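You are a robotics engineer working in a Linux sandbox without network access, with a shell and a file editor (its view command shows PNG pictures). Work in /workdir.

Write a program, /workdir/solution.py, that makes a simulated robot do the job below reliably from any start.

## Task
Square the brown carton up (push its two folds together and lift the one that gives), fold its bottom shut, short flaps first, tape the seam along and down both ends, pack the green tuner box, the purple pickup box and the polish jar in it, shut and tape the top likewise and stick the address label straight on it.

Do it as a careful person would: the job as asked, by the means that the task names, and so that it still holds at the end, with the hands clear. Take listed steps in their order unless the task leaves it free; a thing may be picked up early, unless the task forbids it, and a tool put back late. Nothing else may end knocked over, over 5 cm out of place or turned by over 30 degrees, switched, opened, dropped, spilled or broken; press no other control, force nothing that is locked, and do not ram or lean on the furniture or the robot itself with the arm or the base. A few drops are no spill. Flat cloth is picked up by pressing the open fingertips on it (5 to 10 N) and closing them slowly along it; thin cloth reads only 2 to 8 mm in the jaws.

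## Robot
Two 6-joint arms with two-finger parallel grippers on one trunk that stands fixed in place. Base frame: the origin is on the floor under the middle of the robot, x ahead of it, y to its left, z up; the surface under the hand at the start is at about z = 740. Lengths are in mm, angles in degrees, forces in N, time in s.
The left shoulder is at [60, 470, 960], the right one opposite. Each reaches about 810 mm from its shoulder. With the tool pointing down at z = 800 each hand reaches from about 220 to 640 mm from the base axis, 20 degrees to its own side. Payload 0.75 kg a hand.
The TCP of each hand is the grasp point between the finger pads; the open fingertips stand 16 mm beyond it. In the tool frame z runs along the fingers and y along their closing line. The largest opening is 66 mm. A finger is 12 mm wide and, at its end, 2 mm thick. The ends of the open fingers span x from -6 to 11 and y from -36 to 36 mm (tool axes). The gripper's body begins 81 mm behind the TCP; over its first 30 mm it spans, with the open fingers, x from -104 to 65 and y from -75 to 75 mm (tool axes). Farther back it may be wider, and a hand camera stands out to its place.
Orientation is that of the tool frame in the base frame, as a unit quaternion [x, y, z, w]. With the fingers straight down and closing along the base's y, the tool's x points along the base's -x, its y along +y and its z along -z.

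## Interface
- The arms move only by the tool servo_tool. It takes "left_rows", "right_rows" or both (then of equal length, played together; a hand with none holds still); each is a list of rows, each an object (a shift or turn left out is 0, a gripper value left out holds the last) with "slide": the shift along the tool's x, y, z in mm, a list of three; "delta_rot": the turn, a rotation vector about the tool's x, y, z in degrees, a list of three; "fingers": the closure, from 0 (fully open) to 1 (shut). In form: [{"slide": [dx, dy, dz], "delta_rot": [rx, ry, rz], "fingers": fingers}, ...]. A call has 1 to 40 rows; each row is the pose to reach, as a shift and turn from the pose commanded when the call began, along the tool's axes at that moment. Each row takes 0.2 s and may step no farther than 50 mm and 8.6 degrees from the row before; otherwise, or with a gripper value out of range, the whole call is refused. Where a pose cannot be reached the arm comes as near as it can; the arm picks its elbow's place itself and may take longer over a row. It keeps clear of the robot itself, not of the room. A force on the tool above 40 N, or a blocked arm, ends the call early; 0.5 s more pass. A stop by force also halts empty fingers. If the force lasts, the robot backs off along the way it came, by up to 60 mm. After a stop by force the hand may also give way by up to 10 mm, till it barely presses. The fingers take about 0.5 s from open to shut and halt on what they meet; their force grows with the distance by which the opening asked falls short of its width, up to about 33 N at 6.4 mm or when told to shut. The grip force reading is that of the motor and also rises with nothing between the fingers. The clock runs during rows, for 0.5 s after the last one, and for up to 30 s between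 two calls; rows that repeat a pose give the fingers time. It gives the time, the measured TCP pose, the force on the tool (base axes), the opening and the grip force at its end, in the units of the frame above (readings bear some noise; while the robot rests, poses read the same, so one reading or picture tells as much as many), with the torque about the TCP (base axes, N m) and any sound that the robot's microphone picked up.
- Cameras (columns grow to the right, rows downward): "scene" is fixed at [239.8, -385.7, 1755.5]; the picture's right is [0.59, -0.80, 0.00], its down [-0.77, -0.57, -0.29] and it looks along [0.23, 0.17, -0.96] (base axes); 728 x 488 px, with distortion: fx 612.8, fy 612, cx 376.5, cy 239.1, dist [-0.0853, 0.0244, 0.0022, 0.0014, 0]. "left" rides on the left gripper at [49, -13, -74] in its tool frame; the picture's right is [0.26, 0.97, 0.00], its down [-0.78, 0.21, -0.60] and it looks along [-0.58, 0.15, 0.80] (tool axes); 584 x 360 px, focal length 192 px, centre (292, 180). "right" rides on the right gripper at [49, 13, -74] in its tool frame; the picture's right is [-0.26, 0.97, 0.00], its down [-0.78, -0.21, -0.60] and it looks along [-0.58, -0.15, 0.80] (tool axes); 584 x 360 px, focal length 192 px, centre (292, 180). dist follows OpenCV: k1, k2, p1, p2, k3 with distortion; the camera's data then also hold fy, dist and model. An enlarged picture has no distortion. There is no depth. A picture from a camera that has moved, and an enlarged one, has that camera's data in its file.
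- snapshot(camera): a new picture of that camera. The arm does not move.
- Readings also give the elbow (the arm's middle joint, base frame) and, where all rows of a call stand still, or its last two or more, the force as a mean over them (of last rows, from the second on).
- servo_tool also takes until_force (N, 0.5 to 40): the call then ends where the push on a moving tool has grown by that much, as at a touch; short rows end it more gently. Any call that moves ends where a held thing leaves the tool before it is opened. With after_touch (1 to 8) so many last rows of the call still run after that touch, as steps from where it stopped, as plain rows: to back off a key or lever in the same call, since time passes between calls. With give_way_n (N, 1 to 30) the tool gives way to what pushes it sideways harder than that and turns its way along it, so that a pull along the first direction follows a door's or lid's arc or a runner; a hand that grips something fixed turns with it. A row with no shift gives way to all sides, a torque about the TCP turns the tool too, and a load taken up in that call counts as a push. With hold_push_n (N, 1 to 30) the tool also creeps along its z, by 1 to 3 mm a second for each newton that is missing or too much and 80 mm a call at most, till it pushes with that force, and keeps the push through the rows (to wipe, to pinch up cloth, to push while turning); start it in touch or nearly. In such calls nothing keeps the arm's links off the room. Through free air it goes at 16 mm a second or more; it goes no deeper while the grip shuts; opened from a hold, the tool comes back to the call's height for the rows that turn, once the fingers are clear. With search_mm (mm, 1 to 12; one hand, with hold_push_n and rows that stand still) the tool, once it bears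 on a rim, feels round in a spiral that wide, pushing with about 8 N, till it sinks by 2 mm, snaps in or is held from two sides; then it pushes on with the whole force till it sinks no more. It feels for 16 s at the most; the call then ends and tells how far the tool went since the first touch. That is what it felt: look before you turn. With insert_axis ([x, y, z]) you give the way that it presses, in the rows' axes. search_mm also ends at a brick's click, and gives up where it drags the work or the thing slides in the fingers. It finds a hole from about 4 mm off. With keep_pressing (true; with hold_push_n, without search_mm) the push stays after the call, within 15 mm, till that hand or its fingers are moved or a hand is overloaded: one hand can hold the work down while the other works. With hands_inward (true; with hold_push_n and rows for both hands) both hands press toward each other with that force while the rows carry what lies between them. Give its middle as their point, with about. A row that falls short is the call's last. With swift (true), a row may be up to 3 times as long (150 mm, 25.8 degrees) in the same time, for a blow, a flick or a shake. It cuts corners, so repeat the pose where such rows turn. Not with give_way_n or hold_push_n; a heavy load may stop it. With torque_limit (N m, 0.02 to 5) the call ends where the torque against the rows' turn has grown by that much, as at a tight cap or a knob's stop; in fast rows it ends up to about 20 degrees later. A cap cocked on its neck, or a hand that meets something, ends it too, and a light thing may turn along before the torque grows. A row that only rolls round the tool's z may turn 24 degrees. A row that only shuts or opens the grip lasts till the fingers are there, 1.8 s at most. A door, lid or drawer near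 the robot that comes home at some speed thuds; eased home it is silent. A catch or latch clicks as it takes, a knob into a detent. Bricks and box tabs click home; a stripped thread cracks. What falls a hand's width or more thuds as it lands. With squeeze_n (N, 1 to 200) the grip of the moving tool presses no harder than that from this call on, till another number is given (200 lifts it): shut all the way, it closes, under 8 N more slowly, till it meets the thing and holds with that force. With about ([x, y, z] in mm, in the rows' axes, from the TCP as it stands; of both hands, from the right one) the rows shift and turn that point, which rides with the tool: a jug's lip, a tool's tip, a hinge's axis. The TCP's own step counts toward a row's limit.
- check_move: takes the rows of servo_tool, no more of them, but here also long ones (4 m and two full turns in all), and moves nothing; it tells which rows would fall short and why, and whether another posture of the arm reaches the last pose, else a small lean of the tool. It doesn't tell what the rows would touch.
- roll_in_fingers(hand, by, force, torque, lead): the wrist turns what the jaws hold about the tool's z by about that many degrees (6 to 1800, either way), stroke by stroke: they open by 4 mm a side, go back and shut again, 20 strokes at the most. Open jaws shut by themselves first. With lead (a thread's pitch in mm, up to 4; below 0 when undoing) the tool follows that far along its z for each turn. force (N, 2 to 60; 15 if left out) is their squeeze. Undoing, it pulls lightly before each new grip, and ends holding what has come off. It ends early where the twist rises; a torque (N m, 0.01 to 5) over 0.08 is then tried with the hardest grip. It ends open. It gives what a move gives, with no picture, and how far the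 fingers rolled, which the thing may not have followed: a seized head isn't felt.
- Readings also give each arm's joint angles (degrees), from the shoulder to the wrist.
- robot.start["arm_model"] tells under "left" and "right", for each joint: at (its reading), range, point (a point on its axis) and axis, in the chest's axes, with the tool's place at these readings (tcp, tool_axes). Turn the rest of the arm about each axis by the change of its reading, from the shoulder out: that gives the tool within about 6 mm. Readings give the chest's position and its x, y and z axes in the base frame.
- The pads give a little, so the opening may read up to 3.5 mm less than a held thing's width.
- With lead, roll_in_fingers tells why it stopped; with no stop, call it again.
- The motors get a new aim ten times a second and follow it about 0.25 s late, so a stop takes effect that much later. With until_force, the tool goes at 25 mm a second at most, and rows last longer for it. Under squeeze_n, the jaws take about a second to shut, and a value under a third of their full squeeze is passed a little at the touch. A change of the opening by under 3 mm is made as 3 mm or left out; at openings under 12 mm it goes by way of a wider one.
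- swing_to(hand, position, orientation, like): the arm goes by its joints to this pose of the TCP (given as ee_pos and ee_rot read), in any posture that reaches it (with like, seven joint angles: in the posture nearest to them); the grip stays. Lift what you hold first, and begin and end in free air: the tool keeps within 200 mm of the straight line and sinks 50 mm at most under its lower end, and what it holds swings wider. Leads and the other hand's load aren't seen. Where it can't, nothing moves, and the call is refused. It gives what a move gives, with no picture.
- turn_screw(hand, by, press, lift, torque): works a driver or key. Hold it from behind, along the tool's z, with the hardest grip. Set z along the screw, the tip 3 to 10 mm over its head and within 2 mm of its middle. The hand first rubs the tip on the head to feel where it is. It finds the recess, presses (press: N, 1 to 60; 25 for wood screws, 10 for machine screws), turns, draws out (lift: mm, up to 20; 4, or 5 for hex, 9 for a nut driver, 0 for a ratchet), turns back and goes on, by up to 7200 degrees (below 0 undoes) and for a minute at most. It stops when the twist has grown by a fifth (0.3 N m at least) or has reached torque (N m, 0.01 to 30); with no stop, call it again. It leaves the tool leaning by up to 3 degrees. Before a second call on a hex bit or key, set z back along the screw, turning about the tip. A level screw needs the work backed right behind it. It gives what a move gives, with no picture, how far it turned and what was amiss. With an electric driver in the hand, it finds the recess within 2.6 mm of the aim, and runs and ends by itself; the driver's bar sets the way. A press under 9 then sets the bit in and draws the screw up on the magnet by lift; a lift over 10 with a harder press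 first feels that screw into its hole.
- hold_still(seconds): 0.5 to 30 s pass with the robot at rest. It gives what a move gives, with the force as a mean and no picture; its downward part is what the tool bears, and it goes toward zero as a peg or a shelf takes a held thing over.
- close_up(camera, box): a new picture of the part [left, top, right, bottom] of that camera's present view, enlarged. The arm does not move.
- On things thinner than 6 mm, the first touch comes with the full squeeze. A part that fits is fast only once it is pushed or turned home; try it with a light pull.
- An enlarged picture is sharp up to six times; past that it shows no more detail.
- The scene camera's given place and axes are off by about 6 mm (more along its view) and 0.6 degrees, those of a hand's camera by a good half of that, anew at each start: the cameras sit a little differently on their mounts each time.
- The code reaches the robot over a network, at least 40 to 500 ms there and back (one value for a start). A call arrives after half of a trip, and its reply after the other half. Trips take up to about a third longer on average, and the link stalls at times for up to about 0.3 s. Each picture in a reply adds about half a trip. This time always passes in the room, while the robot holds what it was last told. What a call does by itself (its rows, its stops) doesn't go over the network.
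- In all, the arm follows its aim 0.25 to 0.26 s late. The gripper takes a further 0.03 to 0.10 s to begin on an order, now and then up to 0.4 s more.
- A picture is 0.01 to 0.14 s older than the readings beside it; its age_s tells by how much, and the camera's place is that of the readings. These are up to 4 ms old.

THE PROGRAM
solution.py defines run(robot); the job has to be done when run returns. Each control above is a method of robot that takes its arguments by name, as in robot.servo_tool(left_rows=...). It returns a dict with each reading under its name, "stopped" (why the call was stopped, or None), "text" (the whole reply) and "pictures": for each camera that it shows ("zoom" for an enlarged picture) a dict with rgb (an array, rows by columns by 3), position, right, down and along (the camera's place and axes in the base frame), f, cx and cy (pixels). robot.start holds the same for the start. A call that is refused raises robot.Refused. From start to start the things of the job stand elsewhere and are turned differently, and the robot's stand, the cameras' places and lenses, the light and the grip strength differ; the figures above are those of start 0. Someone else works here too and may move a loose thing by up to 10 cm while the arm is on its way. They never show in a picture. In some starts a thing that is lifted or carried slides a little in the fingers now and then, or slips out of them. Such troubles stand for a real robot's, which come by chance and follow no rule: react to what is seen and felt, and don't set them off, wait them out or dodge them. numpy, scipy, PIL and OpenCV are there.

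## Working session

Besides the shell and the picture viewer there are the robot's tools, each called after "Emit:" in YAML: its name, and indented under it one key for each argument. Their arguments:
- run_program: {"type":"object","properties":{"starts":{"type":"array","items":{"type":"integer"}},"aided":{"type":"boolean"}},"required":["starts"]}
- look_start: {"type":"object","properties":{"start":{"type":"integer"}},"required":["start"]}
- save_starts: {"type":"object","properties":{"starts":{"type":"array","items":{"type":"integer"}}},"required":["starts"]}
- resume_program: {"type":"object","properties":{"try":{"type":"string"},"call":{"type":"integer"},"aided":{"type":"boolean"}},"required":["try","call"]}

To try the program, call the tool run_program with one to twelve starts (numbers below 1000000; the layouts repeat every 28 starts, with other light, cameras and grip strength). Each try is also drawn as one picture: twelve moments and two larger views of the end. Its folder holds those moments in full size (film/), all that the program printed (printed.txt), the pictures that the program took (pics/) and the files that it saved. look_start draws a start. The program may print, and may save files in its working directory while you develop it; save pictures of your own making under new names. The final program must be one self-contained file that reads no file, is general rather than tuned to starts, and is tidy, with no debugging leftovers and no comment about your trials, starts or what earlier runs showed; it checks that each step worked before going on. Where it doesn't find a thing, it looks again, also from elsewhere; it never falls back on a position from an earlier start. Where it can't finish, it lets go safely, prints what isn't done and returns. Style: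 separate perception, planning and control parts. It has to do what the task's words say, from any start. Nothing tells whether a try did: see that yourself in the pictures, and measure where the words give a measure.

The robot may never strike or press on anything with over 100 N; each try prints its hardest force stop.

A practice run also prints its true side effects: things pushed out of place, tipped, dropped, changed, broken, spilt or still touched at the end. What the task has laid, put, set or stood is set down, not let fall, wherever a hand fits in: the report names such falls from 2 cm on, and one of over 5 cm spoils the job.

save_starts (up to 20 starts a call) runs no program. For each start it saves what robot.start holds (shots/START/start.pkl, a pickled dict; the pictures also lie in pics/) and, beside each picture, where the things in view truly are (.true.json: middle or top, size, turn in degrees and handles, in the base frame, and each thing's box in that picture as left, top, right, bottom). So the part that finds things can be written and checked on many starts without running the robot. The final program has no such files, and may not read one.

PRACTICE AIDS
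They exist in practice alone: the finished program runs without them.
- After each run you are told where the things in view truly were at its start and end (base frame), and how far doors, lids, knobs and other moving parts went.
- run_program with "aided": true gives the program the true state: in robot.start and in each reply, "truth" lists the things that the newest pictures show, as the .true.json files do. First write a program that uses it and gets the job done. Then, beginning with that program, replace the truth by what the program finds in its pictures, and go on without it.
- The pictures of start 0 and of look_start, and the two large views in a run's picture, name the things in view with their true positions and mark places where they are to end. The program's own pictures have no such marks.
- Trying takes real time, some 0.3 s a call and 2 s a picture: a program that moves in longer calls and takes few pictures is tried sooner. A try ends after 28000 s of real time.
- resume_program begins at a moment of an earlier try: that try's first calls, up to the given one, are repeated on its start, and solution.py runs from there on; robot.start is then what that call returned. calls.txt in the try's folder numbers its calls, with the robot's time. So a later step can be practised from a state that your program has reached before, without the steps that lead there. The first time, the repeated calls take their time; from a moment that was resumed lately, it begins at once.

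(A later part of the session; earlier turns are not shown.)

View /workdir/tmp/m.jpg

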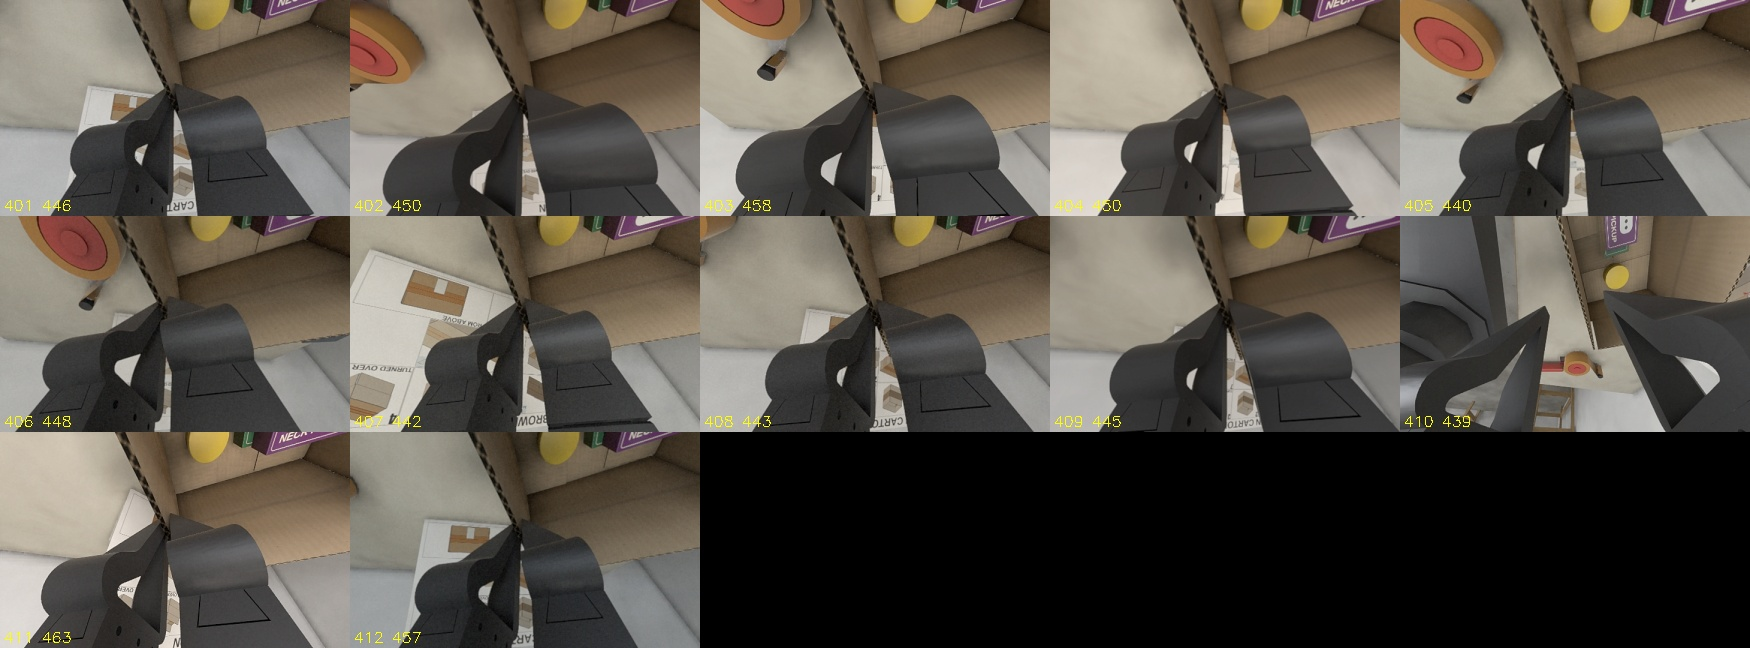

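Emit:
run_program:
  starts: [413,414,415,416,417,418,419,420,421,422,423,424]

```text
start 413: the program ran to its end; ended at 1048 s after 581 calls; force stops 0; side effects: none; picture: runs/116_start413/film.png
truly, at the start (base frame, mm): brown carton middle [484.0, -165.0, 742.0], turned -70.0 degrees; green tuner box middle [520.0, 271.0, 757.0], turned -155.0 degrees; brown carton inside top [442.0, -181.0, 828.0], turned -70.0 degrees; purple pickup box middle [496.0, 108.0, 759.0], turned 64.0 degrees; polish jar middle [405.0, 271.0, 761.0], turned -81.0 degrees; address label middle [583.0, 112.0, 815.0], turned -75.0 degrees; brown carton left bottom flap middle [387.0, -163.0, 749.0], turned to 0.0 degrees (shut 90.0, open 0.0); brown carton front bottom flap middle [396.0, -197.0, 742.0], turned to 0.0 degrees (shut 90.0, open 0.0); brown carton left wall middle [472.0, -132.0, 749.0], turned to 2.0 degrees (shut 90.0, open 0.0); brown carton left top flap middle [557.0, -102.0, 749.0], turned to 0.0 degrees (shut 90.0, open 0.0); brown carton front top flap middle [572.0, -134.0, 742.0], turned to 0.0 degrees (shut 90.0, open 0.0); brown carton back bottom flap middle [453.0, -357.0, 752.0], turned to 0.0 degrees (shut 90.0, open 0.0); brown carton back wall middle [541.0, -325.0, 752.0], turned to 178.0 degrees (shut 90.0, open 0.0); brown carton right bottom flap middle [468.0, -389.0, 745.0], turned to -0.0 degrees (shut 90.0, open 0.0); brown carton right wall middle [553.0, -359.0, 745.0], turned to 2.0 degrees (shut 90.0, open 0.0); label feeder middle [641.0, 128.0, 777.0], turned -75.0 degrees
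truly, at the end (base frame, mm): brown carton middle [506.0, -152.0, 792.0], turned -54.0 degrees; address label middle [466.0, -164.0, 845.0], turned -146.0 degrees; brown carton left top flap middle [387.0, -138.0, 839.0], turned to 90.0 degrees (shut 90.0, open 0.0); brown carton right top flap middle [482.0, -264.0, 839.0], turned to 90.0 degrees (shut 90.0, open 0.0); brown carton left wall middle [363.0, -103.0, 792.0], turned to 91.7 degrees (shut 90.0, open 0.0); brown carton back top flap middle [398.0, -225.0, 843.0], turned to 90.0 degrees (shut 90.0, open 0.0); brown carton front top flap middle [471.0, -178.0, 843.0], turned to 90.2 degrees (shut 90.0, open 0.0); brown carton right wall middle [506.0, -300.0, 792.0], turned to 91.7 degrees (shut 90.0, open 0.0); brown carton back wall middle [363.0, -250.0, 792.0], turned to 88.3 degrees (shut 90.0, open 0.0); red tape gun middle [594.0, -495.0, 769.0], turned 3.0 degrees; label feeder middle [641.0, 128.0, 777.0], turned -75.0 degrees; brown carton back bottom flap middle [398.0, -225.0, 742.0], turned to 90.0 degrees (shut 90.0, open 0.0)
truly, parts that move: brown carton left bottom flap turns from 90 (shut) to 0 (open) degrees: 0 at the start, -0.5 to 111.4 on the way, 89.7 at the end; brown carton front bottom flap turns from 90 (shut) to 0 (open) degrees: 0 at the start, -2.9 to 90.3 on the way, 90 at the end; brown carton left wall turns from 90 (shut) to 0 (open) degrees: 2 at the start, 2 to 135 on the way, 91.7 at the end; brown carton left top flap turns from 90 (shut) to 0 (open) degrees: 0 at the start, -7.1 to 102.5 on the way, 90 at the end; brown carton front top flap turns from 90 (shut) to 0 (open) degrees: 0 at the start, -2.2 to 90.3 on the way, 90.2 at the end; brown carton back bottom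 flap turns from 90 (shut) to 0 (open) degrees: 0 at the start, -1.4 to 90.3 on the way, 90 at the end; brown carton back wall turns from 90 (shut) to 0 (open) degrees: 178 at the start, 45 to 178 on the way, 88.3 at the end; brown carton right bottom flap turns from 90 (shut) to 0 (open) degrees: -0 at the start, -1 to 104.5 on the way, 89.7 at the end
The carton is packed, taped and labelled.

start 414: the program ran to its end; ended at 1169 s after 606 calls; force stops 0; side effects: none; picture: runs/116_start414/film.png
truly, at the start (base frame, mm): green tuner box middle [454.0, 132.0, 757.0], turned -8.0 degrees; brown carton inside top [459.0, -149.0, 828.0], turned -115.0 degrees; purple pickup box middle [413.0, 21.0, 759.0], turned -163.0 degrees; polish jar middle [437.0, 255.0, 761.0], turned -67.0 degrees; address label middle [611.0, 44.0, 815.0], turned -86.0 degrees; brown carton front bottom flap middle [415.0, -128.0, 742.0], turned to 0.0 degrees (shut 90.0, open 0.0); brown carton left bottom flap middle [433.0, -98.0, 749.0], turned to 0.0 degrees (shut 90.0, open 0.0); brown carton back bottom flap middle [343.0, -282.0, 752.0], turned to 0.0 degrees (shut 90.0, open 0.0); brown carton left wall middle [515.0, -136.0, 749.0], turned to 2.0 degrees (shut 90.0, open 0.0); brown carton back wall middle [427.0, -322.0, 752.0], turned to 178.0 degrees (shut 90.0, open 0.0); brown carton left top flap middle [596.0, -175.0, 749.0], turned to 0.0 degrees (shut 90.0, open 0.0); brown carton front top flap middle [585.0, -208.0, 742.0], turned to 0.0 degrees (shut 90.0, open 0.0); brown carton back top flap middle [512.0, -362.0, 752.0], turned to 0.0 degrees (shut 90.0, open 0.0)
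truly, at the end (base frame, mm): brown carton middle [498.0, -159.0, 792.0], turned -55.0 degrees; address label middle [446.0, -174.0, 845.0], turned -148.0 degrees; brown carton left top flap middle [379.0, -142.0, 839.0], turned to 90.0 degrees (shut 90.0, open 0.0); brown carton right top flap middle [472.0, -270.0, 839.0], turned to 90.0 degrees (shut 90.0, open 0.0); brown carton left wall middle [355.0, -106.0, 792.0], turned to 91.9 degrees (shut 90.0, open 0.0); red tape gun middle [523.0, -534.0, 769.0], turned 13.0 degrees; brown carton back top flap middle [388.0, -229.0, 843.0], turned to 90.0 degrees (shut 90.0, open 0.0); brown carton front top flap middle [463.0, -183.0, 843.0], turned to 90.3 degrees (shut 90.0, open 0.0); brown carton right wall middle [495.0, -306.0, 792.0], turned to 91.9 degrees (shut 90.0, open 0.0); brown carton back wall middle [352.0, -253.0, 792.0], turned to 88.1 degrees (shut 90.0, open 0.0); label feeder middle [671.0, 49.0, 777.0], turned -86.0 degrees
truly, parts that move: brown carton front bottom flap turns from 90 (shut) to 0 (open) degrees: 0 at the start, -0.2 to 90.3 on the way, 90 at the end; brown carton left bottom flap turns from 90 (shut) to 0 (open) degrees: 0 at the start, 0 to 116.1 on the way, 89.7 at the end; brown carton back bottom flap turns from 90 (shut) to 0 (open) degrees: 0 at the start, -1.6 to 90.3 on the way, 90 at the end; brown carton left wall turns from 90 (shut) to 0 (open) degrees: 2 at the start, 2 to 135 on the way, 91.9 at the end; brown carton back wall turns from 90 (shut) to 0 (open) degrees: 178 at the start, 45 to 178 on the way, 88.1 at the end; brown carton left top flap turns from 90 (shut) to 0 (open) degrees: 0 at the start, 0 to 102.5 on the way, 90 at the end; brown carton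 front top flap turns from 90 (shut) to 0 (open) degrees: 0 at the start, -1.5 to 90.3 on the way, 90.3 at the end; brown carton back top flap turns from 90 (shut) to 0 (open) degrees: 0 at the start, -0.9 to 90.3 on the way, 90 at the end
The carton is packed, taped and labelled.

start 415: the program ran to its end; ended at 1055 s after 593 calls; force stops 0; side effects: none; picture: runs/116_start415/film.png
truly, at the start (base frame, mm): brown carton middle [435.0, -151.0, 742.0], turned -84.0 degrees; green tuner box middle [439.0, 233.0, 757.0], turned 155.0 degrees; brown carton inside top [390.0, -155.0, 828.0], turned -84.0 degrees; purple pickup box middle [309.0, 180.0, 759.0], turned -63.0 degrees; polish jar middle [425.0, 60.0, 761.0], turned 28.0 degrees; address label middle [550.0, 112.0, 815.0], turned -63.0 degrees; brown carton back wall middle [452.0, -320.0, 752.0], turned to 178.0 degrees (shut 90.0, open 0.0); brown carton back bottom flap middle [359.0, -329.0, 752.0], turned to 0.0 degrees (shut 90.0, open 0.0); brown carton back top flap middle [545.0, -310.0, 752.0], turned to 0.0 degrees (shut 90.0, open 0.0); label feeder middle [603.0, 139.0, 777.0], turned -63.0 degrees; brown carton left wall middle [431.0, -116.0, 749.0], turned to 2.0 degrees (shut 90.0, open 0.0); brown carton front bottom flap middle [341.0, -160.0, 742.0], turned to 0.0 degrees (shut 90.0, open 0.0); brown carton front top flap middle [528.0, -141.0, 742.0], turned to 0.0 degrees (shut 90.0, open 0.0); brown carton left bottom flap middle [342.0, -125.0, 749.0], turned to 0.0 degrees (shut 90.0, open 0.0); brown carton left top flap middle [521.0, -107.0, 749.0], turned to 0.0 degrees (shut 90.0, open 0.0); red tape gun middle [504.0, -552.0, 769.0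], turned 28.0 degrees
truly, at the end (base frame, mm): brown carton middle [504.0, -156.0, 792.0], turned -54.0 degrees; address label middle [457.0, -168.0, 845.0], turned -147.0 degrees; brown carton left top flap middle [384.0, -141.0, 839.0], turned to 90.0 degrees (shut 90.0, open 0.0); brown carton right top flap middle [478.0, -267.0, 839.0], turned to 90.0 degrees (shut 90.0, open 0.0); brown carton left wall middle [360.0, -105.0, 792.0], turned to 92.0 degrees (shut 90.0, open 0.0); red tape gun middle [513.0, -553.0, 769.0], turned 27.0 degrees; brown carton back top flap middle [394.0, -227.0, 843.0], turned to 90.0 degrees (shut 90.0, open 0.0); brown carton front top flap middle [468.0, -181.0, 843.0], turned to 90.3 degrees (shut 90.0, open 0.0); brown carton right wall middle [502.0, -303.0, 792.0], turned to 92.0 degrees (shut 90.0, open 0.0); brown carton back wall middle [359.0, -252.0, 792.0], turned to 88.0 degrees (shut 90.0, open 0.0); label feeder middle [603.0, 139.0, 777.0], turned -63.0 degrees; brown carton back bottom flap middle [394.0, -227.0, 742.0], turned to 90.0 degrees (shut 90.0, open 0.0)
truly, parts that move: brown carton back wall turns from 90 (shut) to 0 (open) degrees: 178 at the start, 45 to 178 on the way, 88 at the end; brown carton back bottom flap turns from 90 (shut) to 0 (open) degrees: 0 at the start, -1.4 to 90.3 on the way, 90 at the end; brown carton back top flap turns from 90 (shut) to 0 (open) degrees: 0 at the start, -3.2 to 90.3 on the way, 90 at the end; brown carton left wall turns from 90 (shut) to 0 (open) degrees: 2 at the start, 2 to 135 on the way, 92 at the end; brown carton front bottom flap turns from 90 (shut) to 0 (open) degrees: 0 at the start, -0.3 to 90.3 on the way, 90 at the end; brown carton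 front top flap turns from 90 (shut) to 0 (open) degrees: 0 at the start, -1 to 90.3 on the way, 90.3 at the end; brown carton left bottom flap turns from 90 (shut) to 0 (open) degrees: 0 at the start, -0.5 to 112 on the way, 89.7 at the end; brown carton left top flap turns from 90 (shut) to 0 (open) degrees: 0 at the start, -2.2 to 102.5 on the way, 90 at the end
The carton is packed, taped and labelled.

start 416: the program ran to its end; ended at 1157 s after 575 calls; force stops 0; side effects: none; picture: runs/116_start416/film.png
truly, at the start (base frame, mm): brown carton middle [363.0, -106.0, 742.0], turned -86.0 degrees; green tuner box middle [395.0, 141.0, 757.0], turned 151.0 degrees; brown carton inside top [319.0, -109.0, 828.0], turned -86.0 degrees; purple pickup box middle [437.0, 284.0, 759.0], turned -49.0 degrees; polish jar middle [292.0, 254.0, 761.0], turned 160.0 degrees; address label middle [544.0, 189.0, 815.0], turned -96.0 degrees; brown carton left wall middle [361.0, -70.0, 749.0], turned to 2.0 degrees (shut 90.0, open 0.0); brown carton left bottom flap middle [271.0, -76.0, 749.0], turned to 0.0 degrees (shut 90.0, open 0.0); brown carton front bottom flap middle [270.0, -112.0, 742.0], turned to 0.0 degrees (shut 90.0, open 0.0); brown carton left top flap middle [451.0, -64.0, 749.0], turned to 0.0 degrees (shut 90.0, open 0.0); brown carton front top flap middle [457.0, -99.0, 742.0], turned to 0.0 degrees (shut 90.0, open 0.0); brown carton back wall middle [375.0, -275.0, 752.0], turned to 178.0 degrees (shut 90.0, open 0.0); brown carton back bottom flap middle [281.0, -281.0, 752.0], turned to 0.0 degrees (shut 90.0, open 0.0); label feeder middle [604.0, 182.0, 777.0], turned -96.0 degrees; brown carton back top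 flap middle [468.0, -269.0, 752.0], turned to 0.0 degrees (shut 90.0, open 0.0); red tape gun middle [437.0, -469.0, 769.0], turned 6.0 degrees
truly, at the end (base frame, mm): brown carton middle [496.0, -162.0, 792.0], turned -55.0 degrees; address label middle [464.0, -185.0, 845.0], turned -146.0 degrees; brown carton left top flap middle [379.0, -146.0, 839.0], turned to 89.9 degrees (shut 90.0, open 0.0); red tape gun middle [443.0, -463.0, 769.0], turned 10.0 degrees; brown carton right top flap middle [470.0, -274.0, 839.0], turned to 89.9 degrees (shut 90.0, open 0.0); brown carton left wall middle [355.0, -110.0, 792.0], turned to 90.9 degrees (shut 90.0, open 0.0); brown carton back top flap middle [387.0, -234.0, 843.0], turned to 90.0 degrees (shut 90.0, open 0.0); brown carton front top flap middle [461.0, -186.0, 843.0], turned to 90.2 degrees (shut 90.0, open 0.0); brown carton right wall middle [493.0, -310.0, 792.0], turned to 90.9 degrees (shut 90.0, open 0.0); brown carton back wall middle [352.0, -258.0, 792.0], turned to 89.1 degrees (shut 90.0, open 0.0); label feeder middle [604.0, 182.0, 777.0], turned -96.0 degrees
truly, parts that move: brown carton left wall turns from 90 (shut) to 0 (open) degrees: 2 at the start, 2 to 135 on the way, 90.9 at the end; brown carton left bottom flap turns from 90 (shut) to 0 (open) degrees: 0 at the start, 0 to 110.2 on the way, 89.7 at the end; brown carton front bottom flap turns from 90 (shut) to 0 (open) degrees: 0 at the start, -1.1 to 90.3 on the way, 90 at the end; brown carton left top flap turns from 90 (shut) to 0 (open) degrees: 0 at the start, 0 to 101.2 on the way, 89.9 at the end; brown carton front top flap turns from 90 (shut) to 0 (open) degrees: 0 at the start, -1.5 to 90.3 on the way, 90.2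 at the end; brown carton back wall turns from 90 (shut) to 0 (open) degrees: 178 at the start, 45 to 178 on the way, 89.1 at the end; brown carton back bottom flap turns from 90 (shut) to 0 (open) degrees: 0 at the start, -1.6 to 90.3 on the way, 90 at the end; brown carton back top flap turns from 90 (shut) to 0 (open) degrees: 0 at the start, -1.3 to 90.3 on the way, 90 at the end
The carton is packed, taped and labelled.

start 417: the program ran to its end; ended at 1230 s after 588 calls; force stops 0; side effects: none; picture: runs/116_start417/film.png
truly, at the start (base frame, mm): brown carton middle [445.0, -115.0, 742.0], turned -90.0 degrees; green tuner box middle [443.0, 90.0, 757.0], turned -86.0 degrees; brown carton inside top [400.0, -115.0, 828.0], turned -90.0 degrees; purple pickup box middle [315.0, 140.0, 759.0], turned -128.0 degrees; polish jar middle [330.0, 276.0, 761.0], turned -111.0 degrees; address label middle [516.0, 125.0, 815.0], turned -90.0 degrees; brown carton left bottom flap middle [355.0, -80.0, 749.0], turned to 0.0 degrees (shut 90.0, open 0.0); brown carton front bottom flap middle [351.0, -115.0, 742.0], turned to 0.0 degrees (shut 90.0, open 0.0); brown carton left wall middle [445.0, -80.0, 749.0], turned to 2.0 degrees (shut 90.0, open 0.0); brown carton back bottom flap middle [351.0, -285.0, 752.0], turned to 0.0 degrees (shut 90.0, open 0.0); brown carton back wall middle [445.0, -285.0, 752.0], turned to 178.0 degrees (shut 90.0, open 0.0); brown carton left top flap middle [535.0, -80.0, 749.0], turned to 0.0 degrees (shut 90.0, open 0.0); brown carton front top flap middle [539.0, -115.0, 742.0], turned to 0.0 degrees (shut 90.0, open 0.0); label feeder middle [576.0, 125.0, 777.0], turned -90.0 degrees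; brown carton back top flap middle [539.0, -285.0, 752.0], turned to 0.0 degrees (shut 90.0, open 0.0)
truly, at the end (base frame, mm): brown carton middle [506.0, -159.0, 792.0], turned -57.0 degrees; address label middle [462.0, -172.0, 845.0], turned -148.0 degrees; brown carton left top flap middle [392.0, -142.0, 839.0], turned to 90.0 degrees (shut 90.0, open 0.0); brown carton right top flap middle [477.0, -274.0, 839.0], turned to 90.0 degrees (shut 90.0, open 0.0); red tape gun middle [484.0, -546.0, 769.0], turned 8.0 degrees; brown carton left wall middle [368.0, -106.0, 792.0], turned to 88.9 degrees (shut 90.0, open 0.0); brown carton back top flap middle [399.0, -233.0, 843.0], turned to 90.0 degrees (shut 90.0, open 0.0); brown carton right wall middle [502.0, -310.0, 792.0], turned to 88.9 degrees (shut 90.0, open 0.0); brown carton front top flap middle [470.0, -183.0, 843.0], turned to 90.2 degrees (shut 90.0, open 0.0); label feeder middle [576.0, 125.0, 777.0], turned -90.0 degrees; brown carton back wall middle [363.0, -257.0, 792.0], turned to 91.1 degrees (shut 90.0, open 0.0)
truly, parts that move: brown carton left bottom flap turns from 90 (shut) to 0 (open) degrees: 0 at the start, -0.4 to 112.1 on the way, 89.7 at the end; brown carton front bottom flap turns from 90 (shut) to 0 (open) degrees: 0 at the start, -0.7 to 90.3 on the way, 90 at the end; brown carton left wall turns from 90 (shut) to 0 (open) degrees: 2 at the start, 2 to 135 on the way, 88.9 at the end; brown carton back bottom flap turns from 90 (shut) to 0 (open) degrees: 0 at the start, -1.1 to 90.3 on the way, 90 at the end; brown carton back wall turns from 90 (shut) to 0 (open) degrees: 178 at the start, 45 to 178 on the way, 91.1 at the end; brown carton left top flap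 turns from 90 (shut) to 0 (open) degrees: 0 at the start, -2.2 to 102.5 on the way, 90 at the end; brown carton front top flap turns from 90 (shut) to 0 (open) degrees: 0 at the start, -0.5 to 90.3 on the way, 90.2 at the end; brown carton back top flap turns from 90 (shut) to 0 (open) degrees: 0 at the start, -2.2 to 90.3 on the way, 90 at the end
The carton is packed, taped and labelled.

start 418: the program ran to its end; ended at 1260 s after 628 calls; force stops 0; side effects: none; picture: runs/116_start418/film.png
truly, at the start (base frame, mm): brown carton middle [505.0, -252.0, 742.0], turned -103.0 degrees; green tuner box middle [521.0, -6.0, 757.0], turned -76.0 degrees; brown carton inside top [461.0, -242.0, 828.0], turned -103.0 degrees; purple pickup box middle [413.0, 15.0, 759.0], turned -91.0 degrees; polish jar middle [426.0, 179.0, 761.0], turned -40.0 degrees; address label middle [577.0, 8.0, 815.0], turned -87.0 degrees; brown carton back wall middle [466.0, -417.0, 752.0], turned to 178.0 degrees (shut 90.0, open 0.0); brown carton back bottom flap middle [375.0, -396.0, 752.0], turned to 0.0 degrees (shut 90.0, open 0.0); brown carton right bottom flap middle [371.0, -431.0, 745.0], turned to -0.0 degrees (shut 90.0, open 0.0); brown carton back top flap middle [558.0, -439.0, 752.0], turned to 0.0 degrees (shut 90.0, open 0.0); brown carton front bottom flap middle [413.0, -231.0, 742.0], turned to 0.0 degrees (shut 90.0, open 0.0); brown carton left wall middle [513.0, -218.0, 749.0], turned to 2.0 degrees (shut 90.0, open 0.0); brown carton left bottom flap middle [425.0, -197.0, 749.0], turned to 0.0 degrees (shut 90.0, open 0.0); brown carton front top flap middle [596.0, -273.0, 742.0], turned to 0.0 degrees (shut 90.0, open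 0.0); label feeder middle [637.0, 11.0, 777.0], turned -87.0 degrees; brown carton left top flap middle [600.0, -238.0, 749.0], turned to 0.0 degrees (shut 90.0, open 0.0)
truly, at the end (base frame, mm): brown carton middle [508.0, -161.0, 792.0], turned -55.0 degrees; address label middle [461.0, -176.0, 846.0], turned -146.0 degrees; brown carton left top flap middle [392.0, -146.0, 839.0], turned to 90.0 degrees (shut 90.0, open 0.0); brown carton right top flap middle [482.0, -274.0, 839.0], turned to 90.0 degrees (shut 90.0, open 0.0); brown carton left wall middle [367.0, -110.0, 792.0], turned to 90.3 degrees (shut 90.0, open 0.0); brown carton back top flap middle [401.0, -234.0, 843.0], turned to 90.0 degrees (shut 90.0, open 0.0); brown carton front top flap middle [473.0, -185.0, 843.0], turned to 90.3 degrees (shut 90.0, open 0.0); brown carton right wall middle [506.0, -310.0, 792.0], turned to 90.3 degrees (shut 90.0, open 0.0); brown carton back wall middle [365.0, -259.0, 792.0], turned to 89.7 degrees (shut 90.0, open 0.0); red tape gun middle [503.0, -666.0, 769.0], turned 2.0 degrees; label feeder middle [637.0, 11.0, 777.0], turned -87.0 degrees; brown carton back bottom flap middle [401.0, -234.0, 742.0], turned to 90.0 degrees (shut 90.0, open 0.0)
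truly, parts that move: brown carton back wall turns from 90 (shut) to 0 (open) degrees: 178 at the start, 45 to 178 on the way, 89.7 at the end; brown carton back bottom flap turns from 90 (shut) to 0 (open) degrees: 0 at the start, -1.4 to 90.3 on the way, 90 at the end; brown carton right bottom flap turns from 90 (shut) to 0 (open) degrees: -0 at the start, -1.2 to 104.3 on the way, 89.7 at the end; brown carton back top flap turns from 90 (shut) to 0 (open) degrees: 0 at the start, -1.8 to 90.3 on the way, 90 at the end; brown carton front bottom flap turns from 90 (shut) to 0 (open) degrees: 0 at the start, -1.5 to 90.3 on the way, 90 at the end; brown carton left wall turns from 90 (shut) to 0 (open) degrees: 2 at the start, 2 to 135 on the way, 90.3 at the end; brown carton left bottom flap turns from 90 (shut) to 0 (open) degrees: 0 at the start, -2.5 to 113 on the way, 89.7 at the end; brown carton front top flap turns from 90 (shut) to 0 (open) degrees: 0 at the start, -2 to 90.3 on the way, 90.3 at the end
The carton is packed, taped and labelled.

start 419: the program ran to its end; ended at 1206 s after 599 calls; force stops 0; side effects: none; picture: runs/116_start419/film.png
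truly, at the start (base frame, mm): brown carton middle [479.0, -93.0, 742.0], turned -74.0 degrees; green tuner box middle [395.0, 132.0, 757.0], turned -89.0 degrees; brown carton inside top [436.0, -105.0, 828.0], turned -74.0 degrees; purple pickup box middle [302.0, 194.0, 759.0], turned -170.0 degrees; polish jar middle [410.0, 317.0, 761.0], turned -13.0 degrees; address label middle [472.0, 205.0, 815.0], turned -103.0 degrees; brown carton front bottom flap middle [388.0, -119.0, 742.0], turned to 0.0 degrees (shut 90.0, open 0.0); brown carton left bottom flap middle [383.0, -84.0, 749.0], turned to 0.0 degrees (shut 90.0, open 0.0); brown carton back bottom flap middle [434.0, -282.0, 752.0], turned to 0.0 degrees (shut 90.0, open 0.0); brown carton left wall middle [469.0, -59.0, 749.0], turned to 2.0 degrees (shut 90.0, open 0.0); brown carton back wall middle [525.0, -257.0, 752.0], turned to 178.0 degrees (shut 90.0, open 0.0); brown carton right bottom flap middle [448.0, -315.0, 745.0], turned to -0.0 degrees (shut 90.0, open 0.0); brown carton right wall middle [534.0, -291.0, 745.0], turned to 2.0 degrees (shut 90.0, open 0.0); label feeder middle [531.0, 192.0, 777.0], turned -103.0 degrees; brown carton left top flap middle [556.0, -35.0, 749.0], turned to 0.0 degrees (shut 90.0, open 0.0); brown carton front top flap middle [569.0, -68.0, 742.0], turned to 0.0 degrees (shut 90.0, open 0.0)
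truly, at the end (base frame, mm): brown carton middle [503.0, -162.0, 792.0], turned -55.0 degrees; address label middle [468.0, -190.0, 845.0], turned -144.0 degrees; brown carton left top flap middle [386.0, -148.0, 839.0], turned to 89.9 degrees (shut 90.0, open 0.0); brown carton right top flap middle [478.0, -276.0, 839.0], turned to 89.9 degrees (shut 90.0, open 0.0); brown carton left wall middle [361.0, -113.0, 792.0], turned to 89.9 degrees (shut 90.0, open 0.0); red tape gun middle [519.0, -486.0, 769.0], turned 18.0 degrees; brown carton back top flap middle [396.0, -238.0, 843.0], turned to 90.0 degrees (shut 90.0, open 0.0); brown carton front top flap middle [467.0, -187.0, 843.0], turned to 90.2 degrees (shut 90.0, open 0.0); label feeder middle [531.0, 192.0, 777.0], turned -103.0 degrees; brown carton right wall middle [503.0, -312.0, 792.0], turned to 89.9 degrees (shut 90.0, open 0.0); brown carton back wall middle [361.0, -263.0, 792.0], turned to 90.1 degrees (shut 90.0, open 0.0); brown carton back bottom flap middle [396.0, -238.0, 742.0], turned to 90.0 degrees (shut 90.0, open 0.0)
truly, parts that move: brown carton front bottom flap turns from 90 (shut) to 0 (open) degrees: 0 at the start, -1.5 to 90.3 on the way, 90 at the end; brown carton left bottom flap turns from 90 (shut) to 0 (open) degrees: 0 at the start, -0.1 to 127.2 on the way, 89.7 at the end; brown carton back bottom flap turns from 90 (shut) to 0 (open) degrees: 0 at the start, -1.3 to 90.3 on the way, 90 at the end; brown carton left wall turns from 90 (shut) to 0 (open) degrees: 2 at the start, 2 to 135 on the way, 89.9 at the end; brown carton back wall turns from 90 (shut) to 0 (open) degrees: 178 at the start, 45 to 178 on the way, 90.1 at the end; brown carton right bottom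 flap turns from 90 (shut) to 0 (open) degrees: -0 at the start, -1.1 to 106.4 on the way, 89.7 at the end; brown carton right wall turns from 90 (shut) to 0 (open) degrees: 2 at the start, 2 to 135 on the way, 89.9 at the end; brown carton left top flap turns from 90 (shut) to 0 (open) degrees: 0 at the start, -9.8 to 102.2 on the way, 89.9 at the end
The carton is packed, taped and labelled.

start 420: the program ran to its end; ended at 1345 s after 642 calls; force stops 1, the hardest at 40 N; side effects: none; picture: runs/116_start420/film.png
truly, at the start (base frame, mm): brown carton middle [441.0, -182.0, 742.0], turned -95.0 degrees; green tuner box middle [456.0, 71.0, 757.0], turned -52.0 degrees; brown carton inside top [396.0, -178.0, 828.0], turned -95.0 degrees; purple pickup box middle [313.0, 33.0, 759.0], turned 162.0 degrees; polish jar middle [379.0, 247.0, 761.0], turned -64.0 degrees; address label middle [569.0, 83.0, 815.0], turned -117.0 degrees; brown carton front bottom flap middle [347.0, -174.0, 742.0], turned to 0.0 degrees (shut 90.0, open 0.0); brown carton left bottom flap middle [354.0, -140.0, 749.0], turned to 0.0 degrees (shut 90.0, open 0.0); brown carton left wall middle [444.0, -147.0, 749.0], turned to 2.0 degrees (shut 90.0, open 0.0); brown carton back wall middle [427.0, -351.0, 752.0], turned to 178.0 degrees (shut 90.0, open 0.0); brown carton back bottom flap middle [334.0, -344.0, 752.0], turned to 0.0 degrees (shut 90.0, open 0.0); brown carton left top flap middle [533.0, -154.0, 749.0], turned to 0.0 degrees (shut 90.0, open 0.0); brown carton front top flap middle [534.0, -190.0, 742.0], turned to 0.0 degrees (shut 90.0, open 0.0); brown carton back top flap middle [521.0, -359.0, 752.0], turned to 0.0 degrees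 (shut 90.0, open 0.0); leaflet middle [756.0, -272.0, 873.0], turned -76.0 degrees; label feeder middle [623.0, 56.0, 777.0], turned -117.0 degrees
truly, at the end (base frame, mm): brown carton middle [516.0, -150.0, 792.0], turned -54.0 degrees; address label middle [470.0, -167.0, 845.0], turned -147.0 degrees; brown carton left top flap middle [399.0, -137.0, 839.0], turned to 89.7 degrees (shut 90.0, open 0.0); brown carton right top flap middle [493.0, -264.0, 839.0], turned to 89.7 degrees (shut 90.0, open 0.0); brown carton left wall middle [374.0, -102.0, 792.0], turned to 90.2 degrees (shut 90.0, open 0.0); brown carton back top flap middle [411.0, -226.0, 843.0], turned to 89.9 degrees (shut 90.0, open 0.0); brown carton front top flap middle [482.0, -175.0, 843.0], turned to 90.0 degrees (shut 90.0, open 0.0); brown carton right wall middle [518.0, -299.0, 792.0], turned to 90.2 degrees (shut 90.0, open 0.0); red tape gun middle [529.0, -615.0, 769.0], turned 2.0 degrees; brown carton back wall middle [376.0, -252.0, 792.0], turned to 89.8 degrees (shut 90.0, open 0.0); label feeder middle [623.0, 56.0, 777.0], turned -117.0 degrees; brown carton back bottom flap middle [411.0, -226.0, 742.0], turned to 90.0 degrees (shut 90.0, open 0.0); brown carton front bottom flap middle [482.0, -175.0, 742.0], turned to 90.0 degrees (shut 90.0, open 0.0)
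truly, parts that move: brown carton front bottom flap turns from 90 (shut) to 0 (open) degrees: 0 at the start, -1.2 to 90.3 on the way, 90 at the end; brown carton left bottom flap turns from 90 (shut) to 0 (open) degrees: 0 at the start, -0.6 to 110.1 on the way, 89.7 at the end; brown carton left wall turns from 90 (shut) to 0 (open) degrees: 2 at the start, 2 to 135 on the way, 90.2 at the end; brown carton back wall turns from 90 (shut) to 0 (open) degrees: 178 at the start, 45 to 178 on the way, 89.8 at the end; brown carton back bottom flap turns from 90 (shut) to 0 (open) degrees: 0 at the start, -2.3 to 90.3 on the way, 90 at the end; brown carton left top flap turns from 90 (shut) to 0 (open) degrees: 0 at the start, -0.3 to 102.5 on the way, 89.7 at the end; brown carton front top flap turns from 90 (shut) to 0 (open) degrees: 0 at the start, -1.5 to 90.3 on the way, 90 at the end; brown carton back top flap turns from 90 (shut) to 0 (open) degrees: 0 at the start, -1.3 to 90.2 on the way, 89.9 at the end
The carton is packed, taped and labelled.

start 421: the program ran to its end; ended at 1300 s after 596 calls; force stops 0; side effects: none; picture: runs/116_start421/film.png
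truly, at the start (base frame, mm): brown carton middle [399.0, -238.0, 742.0], turned -98.0 degrees; green tuner box middle [456.0, 12.0, 757.0], turned -131.0 degrees; brown carton inside top [355.0, -232.0, 828.0], turned -98.0 degrees; purple pickup box middle [336.0, 195.0, 759.0], turned -15.0 degrees; polish jar middle [333.0, 73.0, 761.0], turned 33.0 degrees; address label middle [569.0, 10.0, 815.0], turned -71.0 degrees; brown carton back wall middle [375.0, -406.0, 752.0], turned to 178.0 degrees (shut 90.0, open 0.0); brown carton front top flap middle [492.0, -251.0, 742.0], turned to 0.0 degrees (shut 90.0, open 0.0); brown carton left wall middle [404.0, -203.0, 749.0], turned to 2.0 degrees (shut 90.0, open 0.0); brown carton back top flap middle [468.0, -419.0, 752.0], turned to 0.0 degrees (shut 90.0, open 0.0); brown carton left top flap middle [493.0, -216.0, 749.0], turned to 0.0 degrees (shut 90.0, open 0.0); brown carton front bottom flap middle [306.0, -225.0, 742.0], turned to 0.0 degrees (shut 90.0, open 0.0); brown carton back bottom flap middle [282.0, -393.0, 752.0], turned to 0.0 degrees (shut 90.0, open 0.0); brown carton left bottom flap middle [314.0, -191.0, 749.0], turned to 0.0 degrees (shut 90.0, open 0.0); red tape gun middle [504.0, -610.0, 769.0], turned -5.0 degrees; leaflet middle [795.0, -296.0, 873.0], turned -93.0 degrees
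truly, at the end (base frame, mm): brown carton middle [512.0, -153.0, 792.0], turned -56.0 degrees; address label middle [463.0, -169.0, 845.0], turned -148.0 degrees; brown carton left top flap middle [395.0, -136.0, 839.0], turned to 90.0 degrees (shut 90.0, open 0.0); brown carton right top flap middle [485.0, -265.0, 839.0], turned to 90.0 degrees (shut 90.0, open 0.0); brown carton left wall middle [371.0, -100.0, 792.0], turned to 91.1 degrees (shut 90.0, open 0.0); brown carton back top flap middle [403.0, -224.0, 843.0], turned to 90.0 degrees (shut 90.0, open 0.0); brown carton front top flap middle [477.0, -178.0, 843.0], turned to 90.3 degrees (shut 90.0, open 0.0); brown carton right wall middle [509.0, -301.0, 792.0], turned to 91.1 degrees (shut 90.0, open 0.0); red tape gun middle [519.0, -610.0, 769.0], turned -2.0 degrees; brown carton back wall middle [367.0, -248.0, 792.0], turned to 88.9 degrees (shut 90.0, open 0.0); label feeder middle [625.0, 30.0, 777.0], turned -71.0 degrees; brown carton back bottom flap middle [403.0, -224.0, 742.0], turned to 90.0 degrees (shut 90.0, open 0.0)
truly, parts that move: brown carton back wall turns from 90 (shut) to 0 (open) degrees: 178 at the start, 45 to 178 on the way, 88.9 at the end; brown carton front top flap turns from 90 (shut) to 0 (open) degrees: 0 at the start, -2.1 to 90.3 on the way, 90.3 at the end; brown carton left wall turns from 90 (shut) to 0 (open) degrees: 2 at the start, 2 to 135 on the way, 91.1 at the end; brown carton back top flap turns from 90 (shut) to 0 (open) degrees: 0 at the start, -1.1 to 90.3 on the way, 90 at the end; brown carton left top flap turns from 90 (shut) to 0 (open) degrees: 0 at the start, 0 to 102.5 on the way, 90 at the end; brown carton front bottom flap turns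 from 90 (shut) to 0 (open) degrees: 0 at the start, -0.7 to 90.3 on the way, 90 at the end; brown carton back bottom flap turns from 90 (shut) to 0 (open) degrees: 0 at the start, -1.4 to 90.3 on the way, 90 at the end; brown carton left bottom flap turns from 90 (shut) to 0 (open) degrees: 0 at the start, -1 to 110.8 on the way, 89.7 at the end
The carton is packed, taped and labelled.

start 422: the program ran to its end; ended at 1089 s after 598 calls; force stops 0; side effects: none; picture: runs/116_start422/film.png
truly, at the start (base frame, mm): brown carton middle [445.0, -165.0, 742.0], turned -90.0 degrees; green tuner box middle [472.0, 33.0, 757.0], turned -90.0 degrees; brown carton inside top [400.0, -165.0, 828.0], turned -90.0 degrees; purple pickup box middle [332.0, 174.0, 759.0], turned 177.0 degrees; polish jar middle [329.0, 263.0, 761.0], turned 124.0 degrees; address label middle [516.0, 75.0, 815.0], turned -90.0 degrees; brown carton left bottom flap middle [355.0, -130.0, 749.0], turned to 0.0 degrees (shut 90.0, open 0.0); brown carton front bottom flap middle [351.0, -165.0, 742.0], turned to 0.0 degrees (shut 90.0, open 0.0); brown carton left wall middle [445.0, -130.0, 749.0], turned to 2.0 degrees (shut 90.0, open 0.0); label feeder middle [576.0, 75.0, 777.0], turned -90.0 degrees; brown carton back bottom flap middle [351.0, -335.0, 752.0], turned to 0.0 degrees (shut 90.0, open 0.0); brown carton left top flap middle [535.0, -130.0, 749.0], turned to 0.0 degrees (shut 90.0, open 0.0); brown carton back wall middle [445.0, -335.0, 752.0], turned to 178.0 degrees (shut 90.0, open 0.0); brown carton front top flap middle [539.0, -165.0, 742.0], turned to 0.0 degrees (shut 90.0, open 0.0); brown carton back top flap middle [539.0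, -335.0, 752.0], turned to 0.0 degrees (shut 90.0, open 0.0)
truly, at the end (base frame, mm): brown carton middle [502.0, -164.0, 792.0], turned -54.0 degrees; address label middle [457.0, -177.0, 845.0], turned -147.0 degrees; brown carton left top flap middle [382.0, -151.0, 839.0], turned to 90.0 degrees (shut 90.0, open 0.0); brown carton right top flap middle [477.0, -276.0, 839.0], turned to 90.0 degrees (shut 90.0, open 0.0); brown carton left wall middle [358.0, -115.0, 792.0], turned to 91.9 degrees (shut 90.0, open 0.0); red tape gun middle [477.0, -595.0, 769.0], turned 6.0 degrees; brown carton back top flap middle [393.0, -237.0, 843.0], turned to 90.0 degrees (shut 90.0, open 0.0); brown carton front top flap middle [467.0, -190.0, 843.0], turned to 90.2 degrees (shut 90.0, open 0.0); label feeder middle [576.0, 75.0, 777.0], turned -90.0 degrees; brown carton right wall middle [501.0, -312.0, 792.0], turned to 91.9 degrees (shut 90.0, open 0.0); brown carton back wall middle [358.0, -262.0, 792.0], turned to 88.1 degrees (shut 90.0, open 0.0)
truly, parts that move: brown carton left bottom flap turns from 90 (shut) to 0 (open) degrees: 0 at the start, -0.1 to 110.6 on the way, 89.7 at the end; brown carton front bottom flap turns from 90 (shut) to 0 (open) degrees: 0 at the start, -1.3 to 90.3 on the way, 90 at the end; brown carton left wall turns from 90 (shut) to 0 (open) degrees: 2 at the start, 2 to 135 on the way, 91.9 at the end; brown carton back bottom flap turns from 90 (shut) to 0 (open) degrees: 0 at the start, -3 to 90.3 on the way, 90 at the end; brown carton left top flap turns from 90 (shut) to 0 (open) degrees: 0 at the start, -0.4 to 102.5 on the way, 90 at the end; brown carton back wall turns from 90 (shut) to 0 (open) degrees: 178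 at the start, 45 to 178 on the way, 88.1 at the end; brown carton front top flap turns from 90 (shut) to 0 (open) degrees: 0 at the start, -1.6 to 90.3 on the way, 90.2 at the end; brown carton back top flap turns from 90 (shut) to 0 (open) degrees: 0 at the start, -2.4 to 90.3 on the way, 90 at the end
The carton is packed, taped and labelled.

start 423: the program ran to its end; ended at 1129 s after 612 calls; force stops 0; side effects: none; picture: runs/116_start423/film.png
truly, at the start (base frame, mm): green tuner box middle [468.0, 283.0, 757.0], turned 149.0 degrees; brown carton inside top [410.0, -222.0, 828.0], turned -81.0 degrees; purple pickup box middle [445.0, 6.0, 759.0], turned -87.0 degrees; polish jar middle [442.0, 155.0, 761.0], turned -9.0 degrees; address label middle [507.0, 65.0, 815.0], turned -72.0 degrees; brown carton left bottom flap middle [360.0, -194.0, 749.0], turned to 0.0 degrees (shut 90.0, open 0.0); brown carton front bottom flap middle [362.0, -229.0, 742.0], turned to 0.0 degrees (shut 90.0, open 0.0); brown carton left wall middle [449.0, -180.0, 749.0], turned to 2.0 degrees (shut 90.0, open 0.0); brown carton back bottom flap middle [387.0, -397.0, 752.0], turned to 0.0 degrees (shut 90.0, open 0.0); brown carton back wall middle [480.0, -383.0, 752.0], turned to 178.0 degrees (shut 90.0, open 0.0); brown carton right bottom flap middle [397.0, -431.0, 745.0], turned to -0.0 degrees (shut 90.0, open 0.0); brown carton left top flap middle [538.0, -167.0, 749.0], turned to 0.0 degrees (shut 90.0, open 0.0); label feeder middle [564.0, 83.0, 777.0], turned -72.0 degrees; brown carton front top flap middle [547.0, -201.0, 742.0], turned to 0.0 degrees (shut 90.0, open 0.0); brown carton right wall middle [485.0, -418.0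, 745.0], turned to 2.0 degrees (shut 90.0, open 0.0); brown carton back top flap middle [573.0, -369.0, 752.0], turned to 0.0 degrees (shut 90.0, open 0.0)
truly, at the end (base frame, mm): brown carton middle [498.0, -151.0, 792.0], turned -57.0 degrees; address label middle [453.0, -164.0, 845.0], turned -147.0 degrees; brown carton left top flap middle [386.0, -135.0, 839.0], turned to 89.9 degrees (shut 90.0, open 0.0); brown carton right top flap middle [470.0, -268.0, 839.0], turned to 89.9 degrees (shut 90.0, open 0.0); brown carton left wall middle [360.0, -100.0, 792.0], turned to 87.7 degrees (shut 90.0, open 0.0); brown carton back top flap middle [393.0, -228.0, 843.0], turned to 90.0 degrees (shut 90.0, open 0.0); label feeder middle [564.0, 83.0, 777.0], turned -72.0 degrees; brown carton right wall middle [495.0, -303.0, 792.0], turned to 87.7 degrees (shut 90.0, open 0.0); brown carton front top flap middle [462.0, -175.0, 843.0], turned to 90.2 degrees (shut 90.0, open 0.0); brown carton back wall middle [357.0, -252.0, 792.0], turned to 92.3 degrees (shut 90.0, open 0.0); brown carton back bottom flap middle [393.0, -228.0, 742.0], turned to 90.0 degrees (shut 90.0, open 0.0)
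truly, parts that move: brown carton left bottom flap turns from 90 (shut) to 0 (open) degrees: 0 at the start, -0.8 to 118.1 on the way, 89.7 at the end; brown carton front bottom flap turns from 90 (shut) to 0 (open) degrees: 0 at the start, -2.8 to 90.3 on the way, 89.8 at the end; brown carton left wall turns from 90 (shut) to 0 (open) degrees: 2 at the start, 2 to 135 on the way, 87.7 at the end; brown carton back bottom flap turns from 90 (shut) to 0 (open) degrees: 0 at the start, -1.7 to 90.3 on the way, 90 at the end; brown carton back wall turns from 90 (shut) to 0 (open) degrees: 178 at the start, 45 to 178 on the way, 92.3 at the end; brown carton right bottom flap turns from 90 (shut) to 0 (open) degrees: -0 at the start, -0.6 to 109 on the way, 89.7 at the end; brown carton left top flap turns from 90 (shut) to 0 (open) degrees: 0 at the start, 0 to 102.5 on the way, 89.9 at the end; brown carton front top flap turns from 90 (shut) to 0 (open) degrees: 0 at the start, -1.3 to 90.3 on the way, 90.2 at the end
The carton is packed, taped and labelled.

start 424: the program ran to its end; ended at 1100 s after 582 calls; force stops 0; side effects: none; picture: runs/116_start424/film.png
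truly, at the start (base frame, mm): brown carton middle [445.0, -115.0, 742.0], turned -90.0 degrees; green tuner box middle [444.0, 108.0, 757.0], turned 102.0 degrees; brown carton inside top [400.0, -115.0, 828.0], turned -90.0 degrees; purple pickup box middle [332.0, 126.0, 759.0], turned 155.0 degrees; polish jar middle [353.0, 249.0, 761.0], turned -56.0 degrees; address label middle [516.0, 125.0, 815.0], turned -90.0 degrees; brown carton left bottom flap middle [355.0, -80.0, 749.0], turned to 0.0 degrees (shut 90.0, open 0.0); brown carton front bottom flap middle [351.0, -115.0, 742.0], turned to 0.0 degrees (shut 90.0, open 0.0); label feeder middle [576.0, 125.0, 777.0], turned -90.0 degrees; brown carton left wall middle [445.0, -80.0, 749.0], turned to 2.0 degrees (shut 90.0, open 0.0); brown carton back bottom flap middle [351.0, -285.0, 752.0], turned to 0.0 degrees (shut 90.0, open 0.0); brown carton left top flap middle [535.0, -80.0, 749.0], turned to 0.0 degrees (shut 90.0, open 0.0); brown carton right bottom flap middle [355.0, -320.0, 745.0], turned to -0.0 degrees (shut 90.0, open 0.0); brown carton back wall middle [445.0, -285.0, 752.0], turned to 178.0 degrees (shut 90.0, open 0.0); brown carton front top flap middle [539.0, -115.0, 742.0], turned to 0.0 degrees (shut 90.0, open 0.0); brown carton right wall middle [445.0, -320.0, 745.0], turned to 2.0 degrees (shut 90.0, open 0.0)
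truly, at the end (base frame, mm): brown carton middle [495.0, -151.0, 792.0], turned -53.0 degrees; address label middle [452.0, -167.0, 845.0], turned -145.0 degrees; brown carton left top flap middle [378.0, -141.0, 839.0], turned to 90.0 degrees (shut 90.0, open 0.0); red tape gun middle [473.0, -542.0, 769.0], turned 8.0 degrees; brown carton right top flap middle [473.0, -266.0, 839.0], turned to 90.0 degrees (shut 90.0, open 0.0); brown carton left wall middle [352.0, -107.0, 792.0], turned to 89.7 degrees (shut 90.0, open 0.0); brown carton back top flap middle [391.0, -230.0, 843.0], turned to 90.0 degrees (shut 90.0, open 0.0); brown carton front top flap middle [460.0, -177.0, 843.0], turned to 90.3 degrees (shut 90.0, open 0.0); brown carton right wall middle [500.0, -301.0, 792.0], turned to 89.7 degrees (shut 90.0, open 0.0); label feeder middle [576.0, 125.0, 777.0], turned -90.0 degrees; brown carton back wall middle [357.0, -257.0, 792.0], turned to 90.3 degrees (shut 90.0, open 0.0); brown carton back bottom flap middle [391.0, -230.0, 742.0], turned to 90.0 degrees (shut 90.0, open 0.0)
truly, parts that move: brown carton left bottom flap turns from 90 (shut) to 0 (open) degrees: 0 at the start, -0.9 to 120.9 on the way, 89.7 at the end; brown carton front bottom flap turns from 90 (shut) to 0 (open) degrees: 0 at the start, -0.3 to 90.3 on the way, 90 at the end; brown carton left wall turns from 90 (shut) to 0 (open) degrees: 2 at the start, 2 to 135 on the way, 89.7 at the end; brown carton back bottom flap turns from 90 (shut) to 0 (open) degrees: 0 at the start, -2.9 to 90.3 on the way, 90 at the end; brown carton left top flap turns from 90 (shut) to 0 (open) degrees: 0 at the start, -0.4 to 102.5 on the way, 90 at the end; brown carton right bottom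 flap turns from 90 (shut) to 0 (open) degrees: -0 at the start, -1.1 to 106.2 on the way, 89.7 at the end; brown carton back wall turns from 90 (shut) to 0 (open) degrees: 178 at the start, 45 to 178 on the way, 90.3 at the end; brown carton front top flap turns from 90 (shut) to 0 (open) degrees: 0 at the start, -0.8 to 90.3 on the way, 90.3 at the end
The carton is packed, taped and labelled.
```

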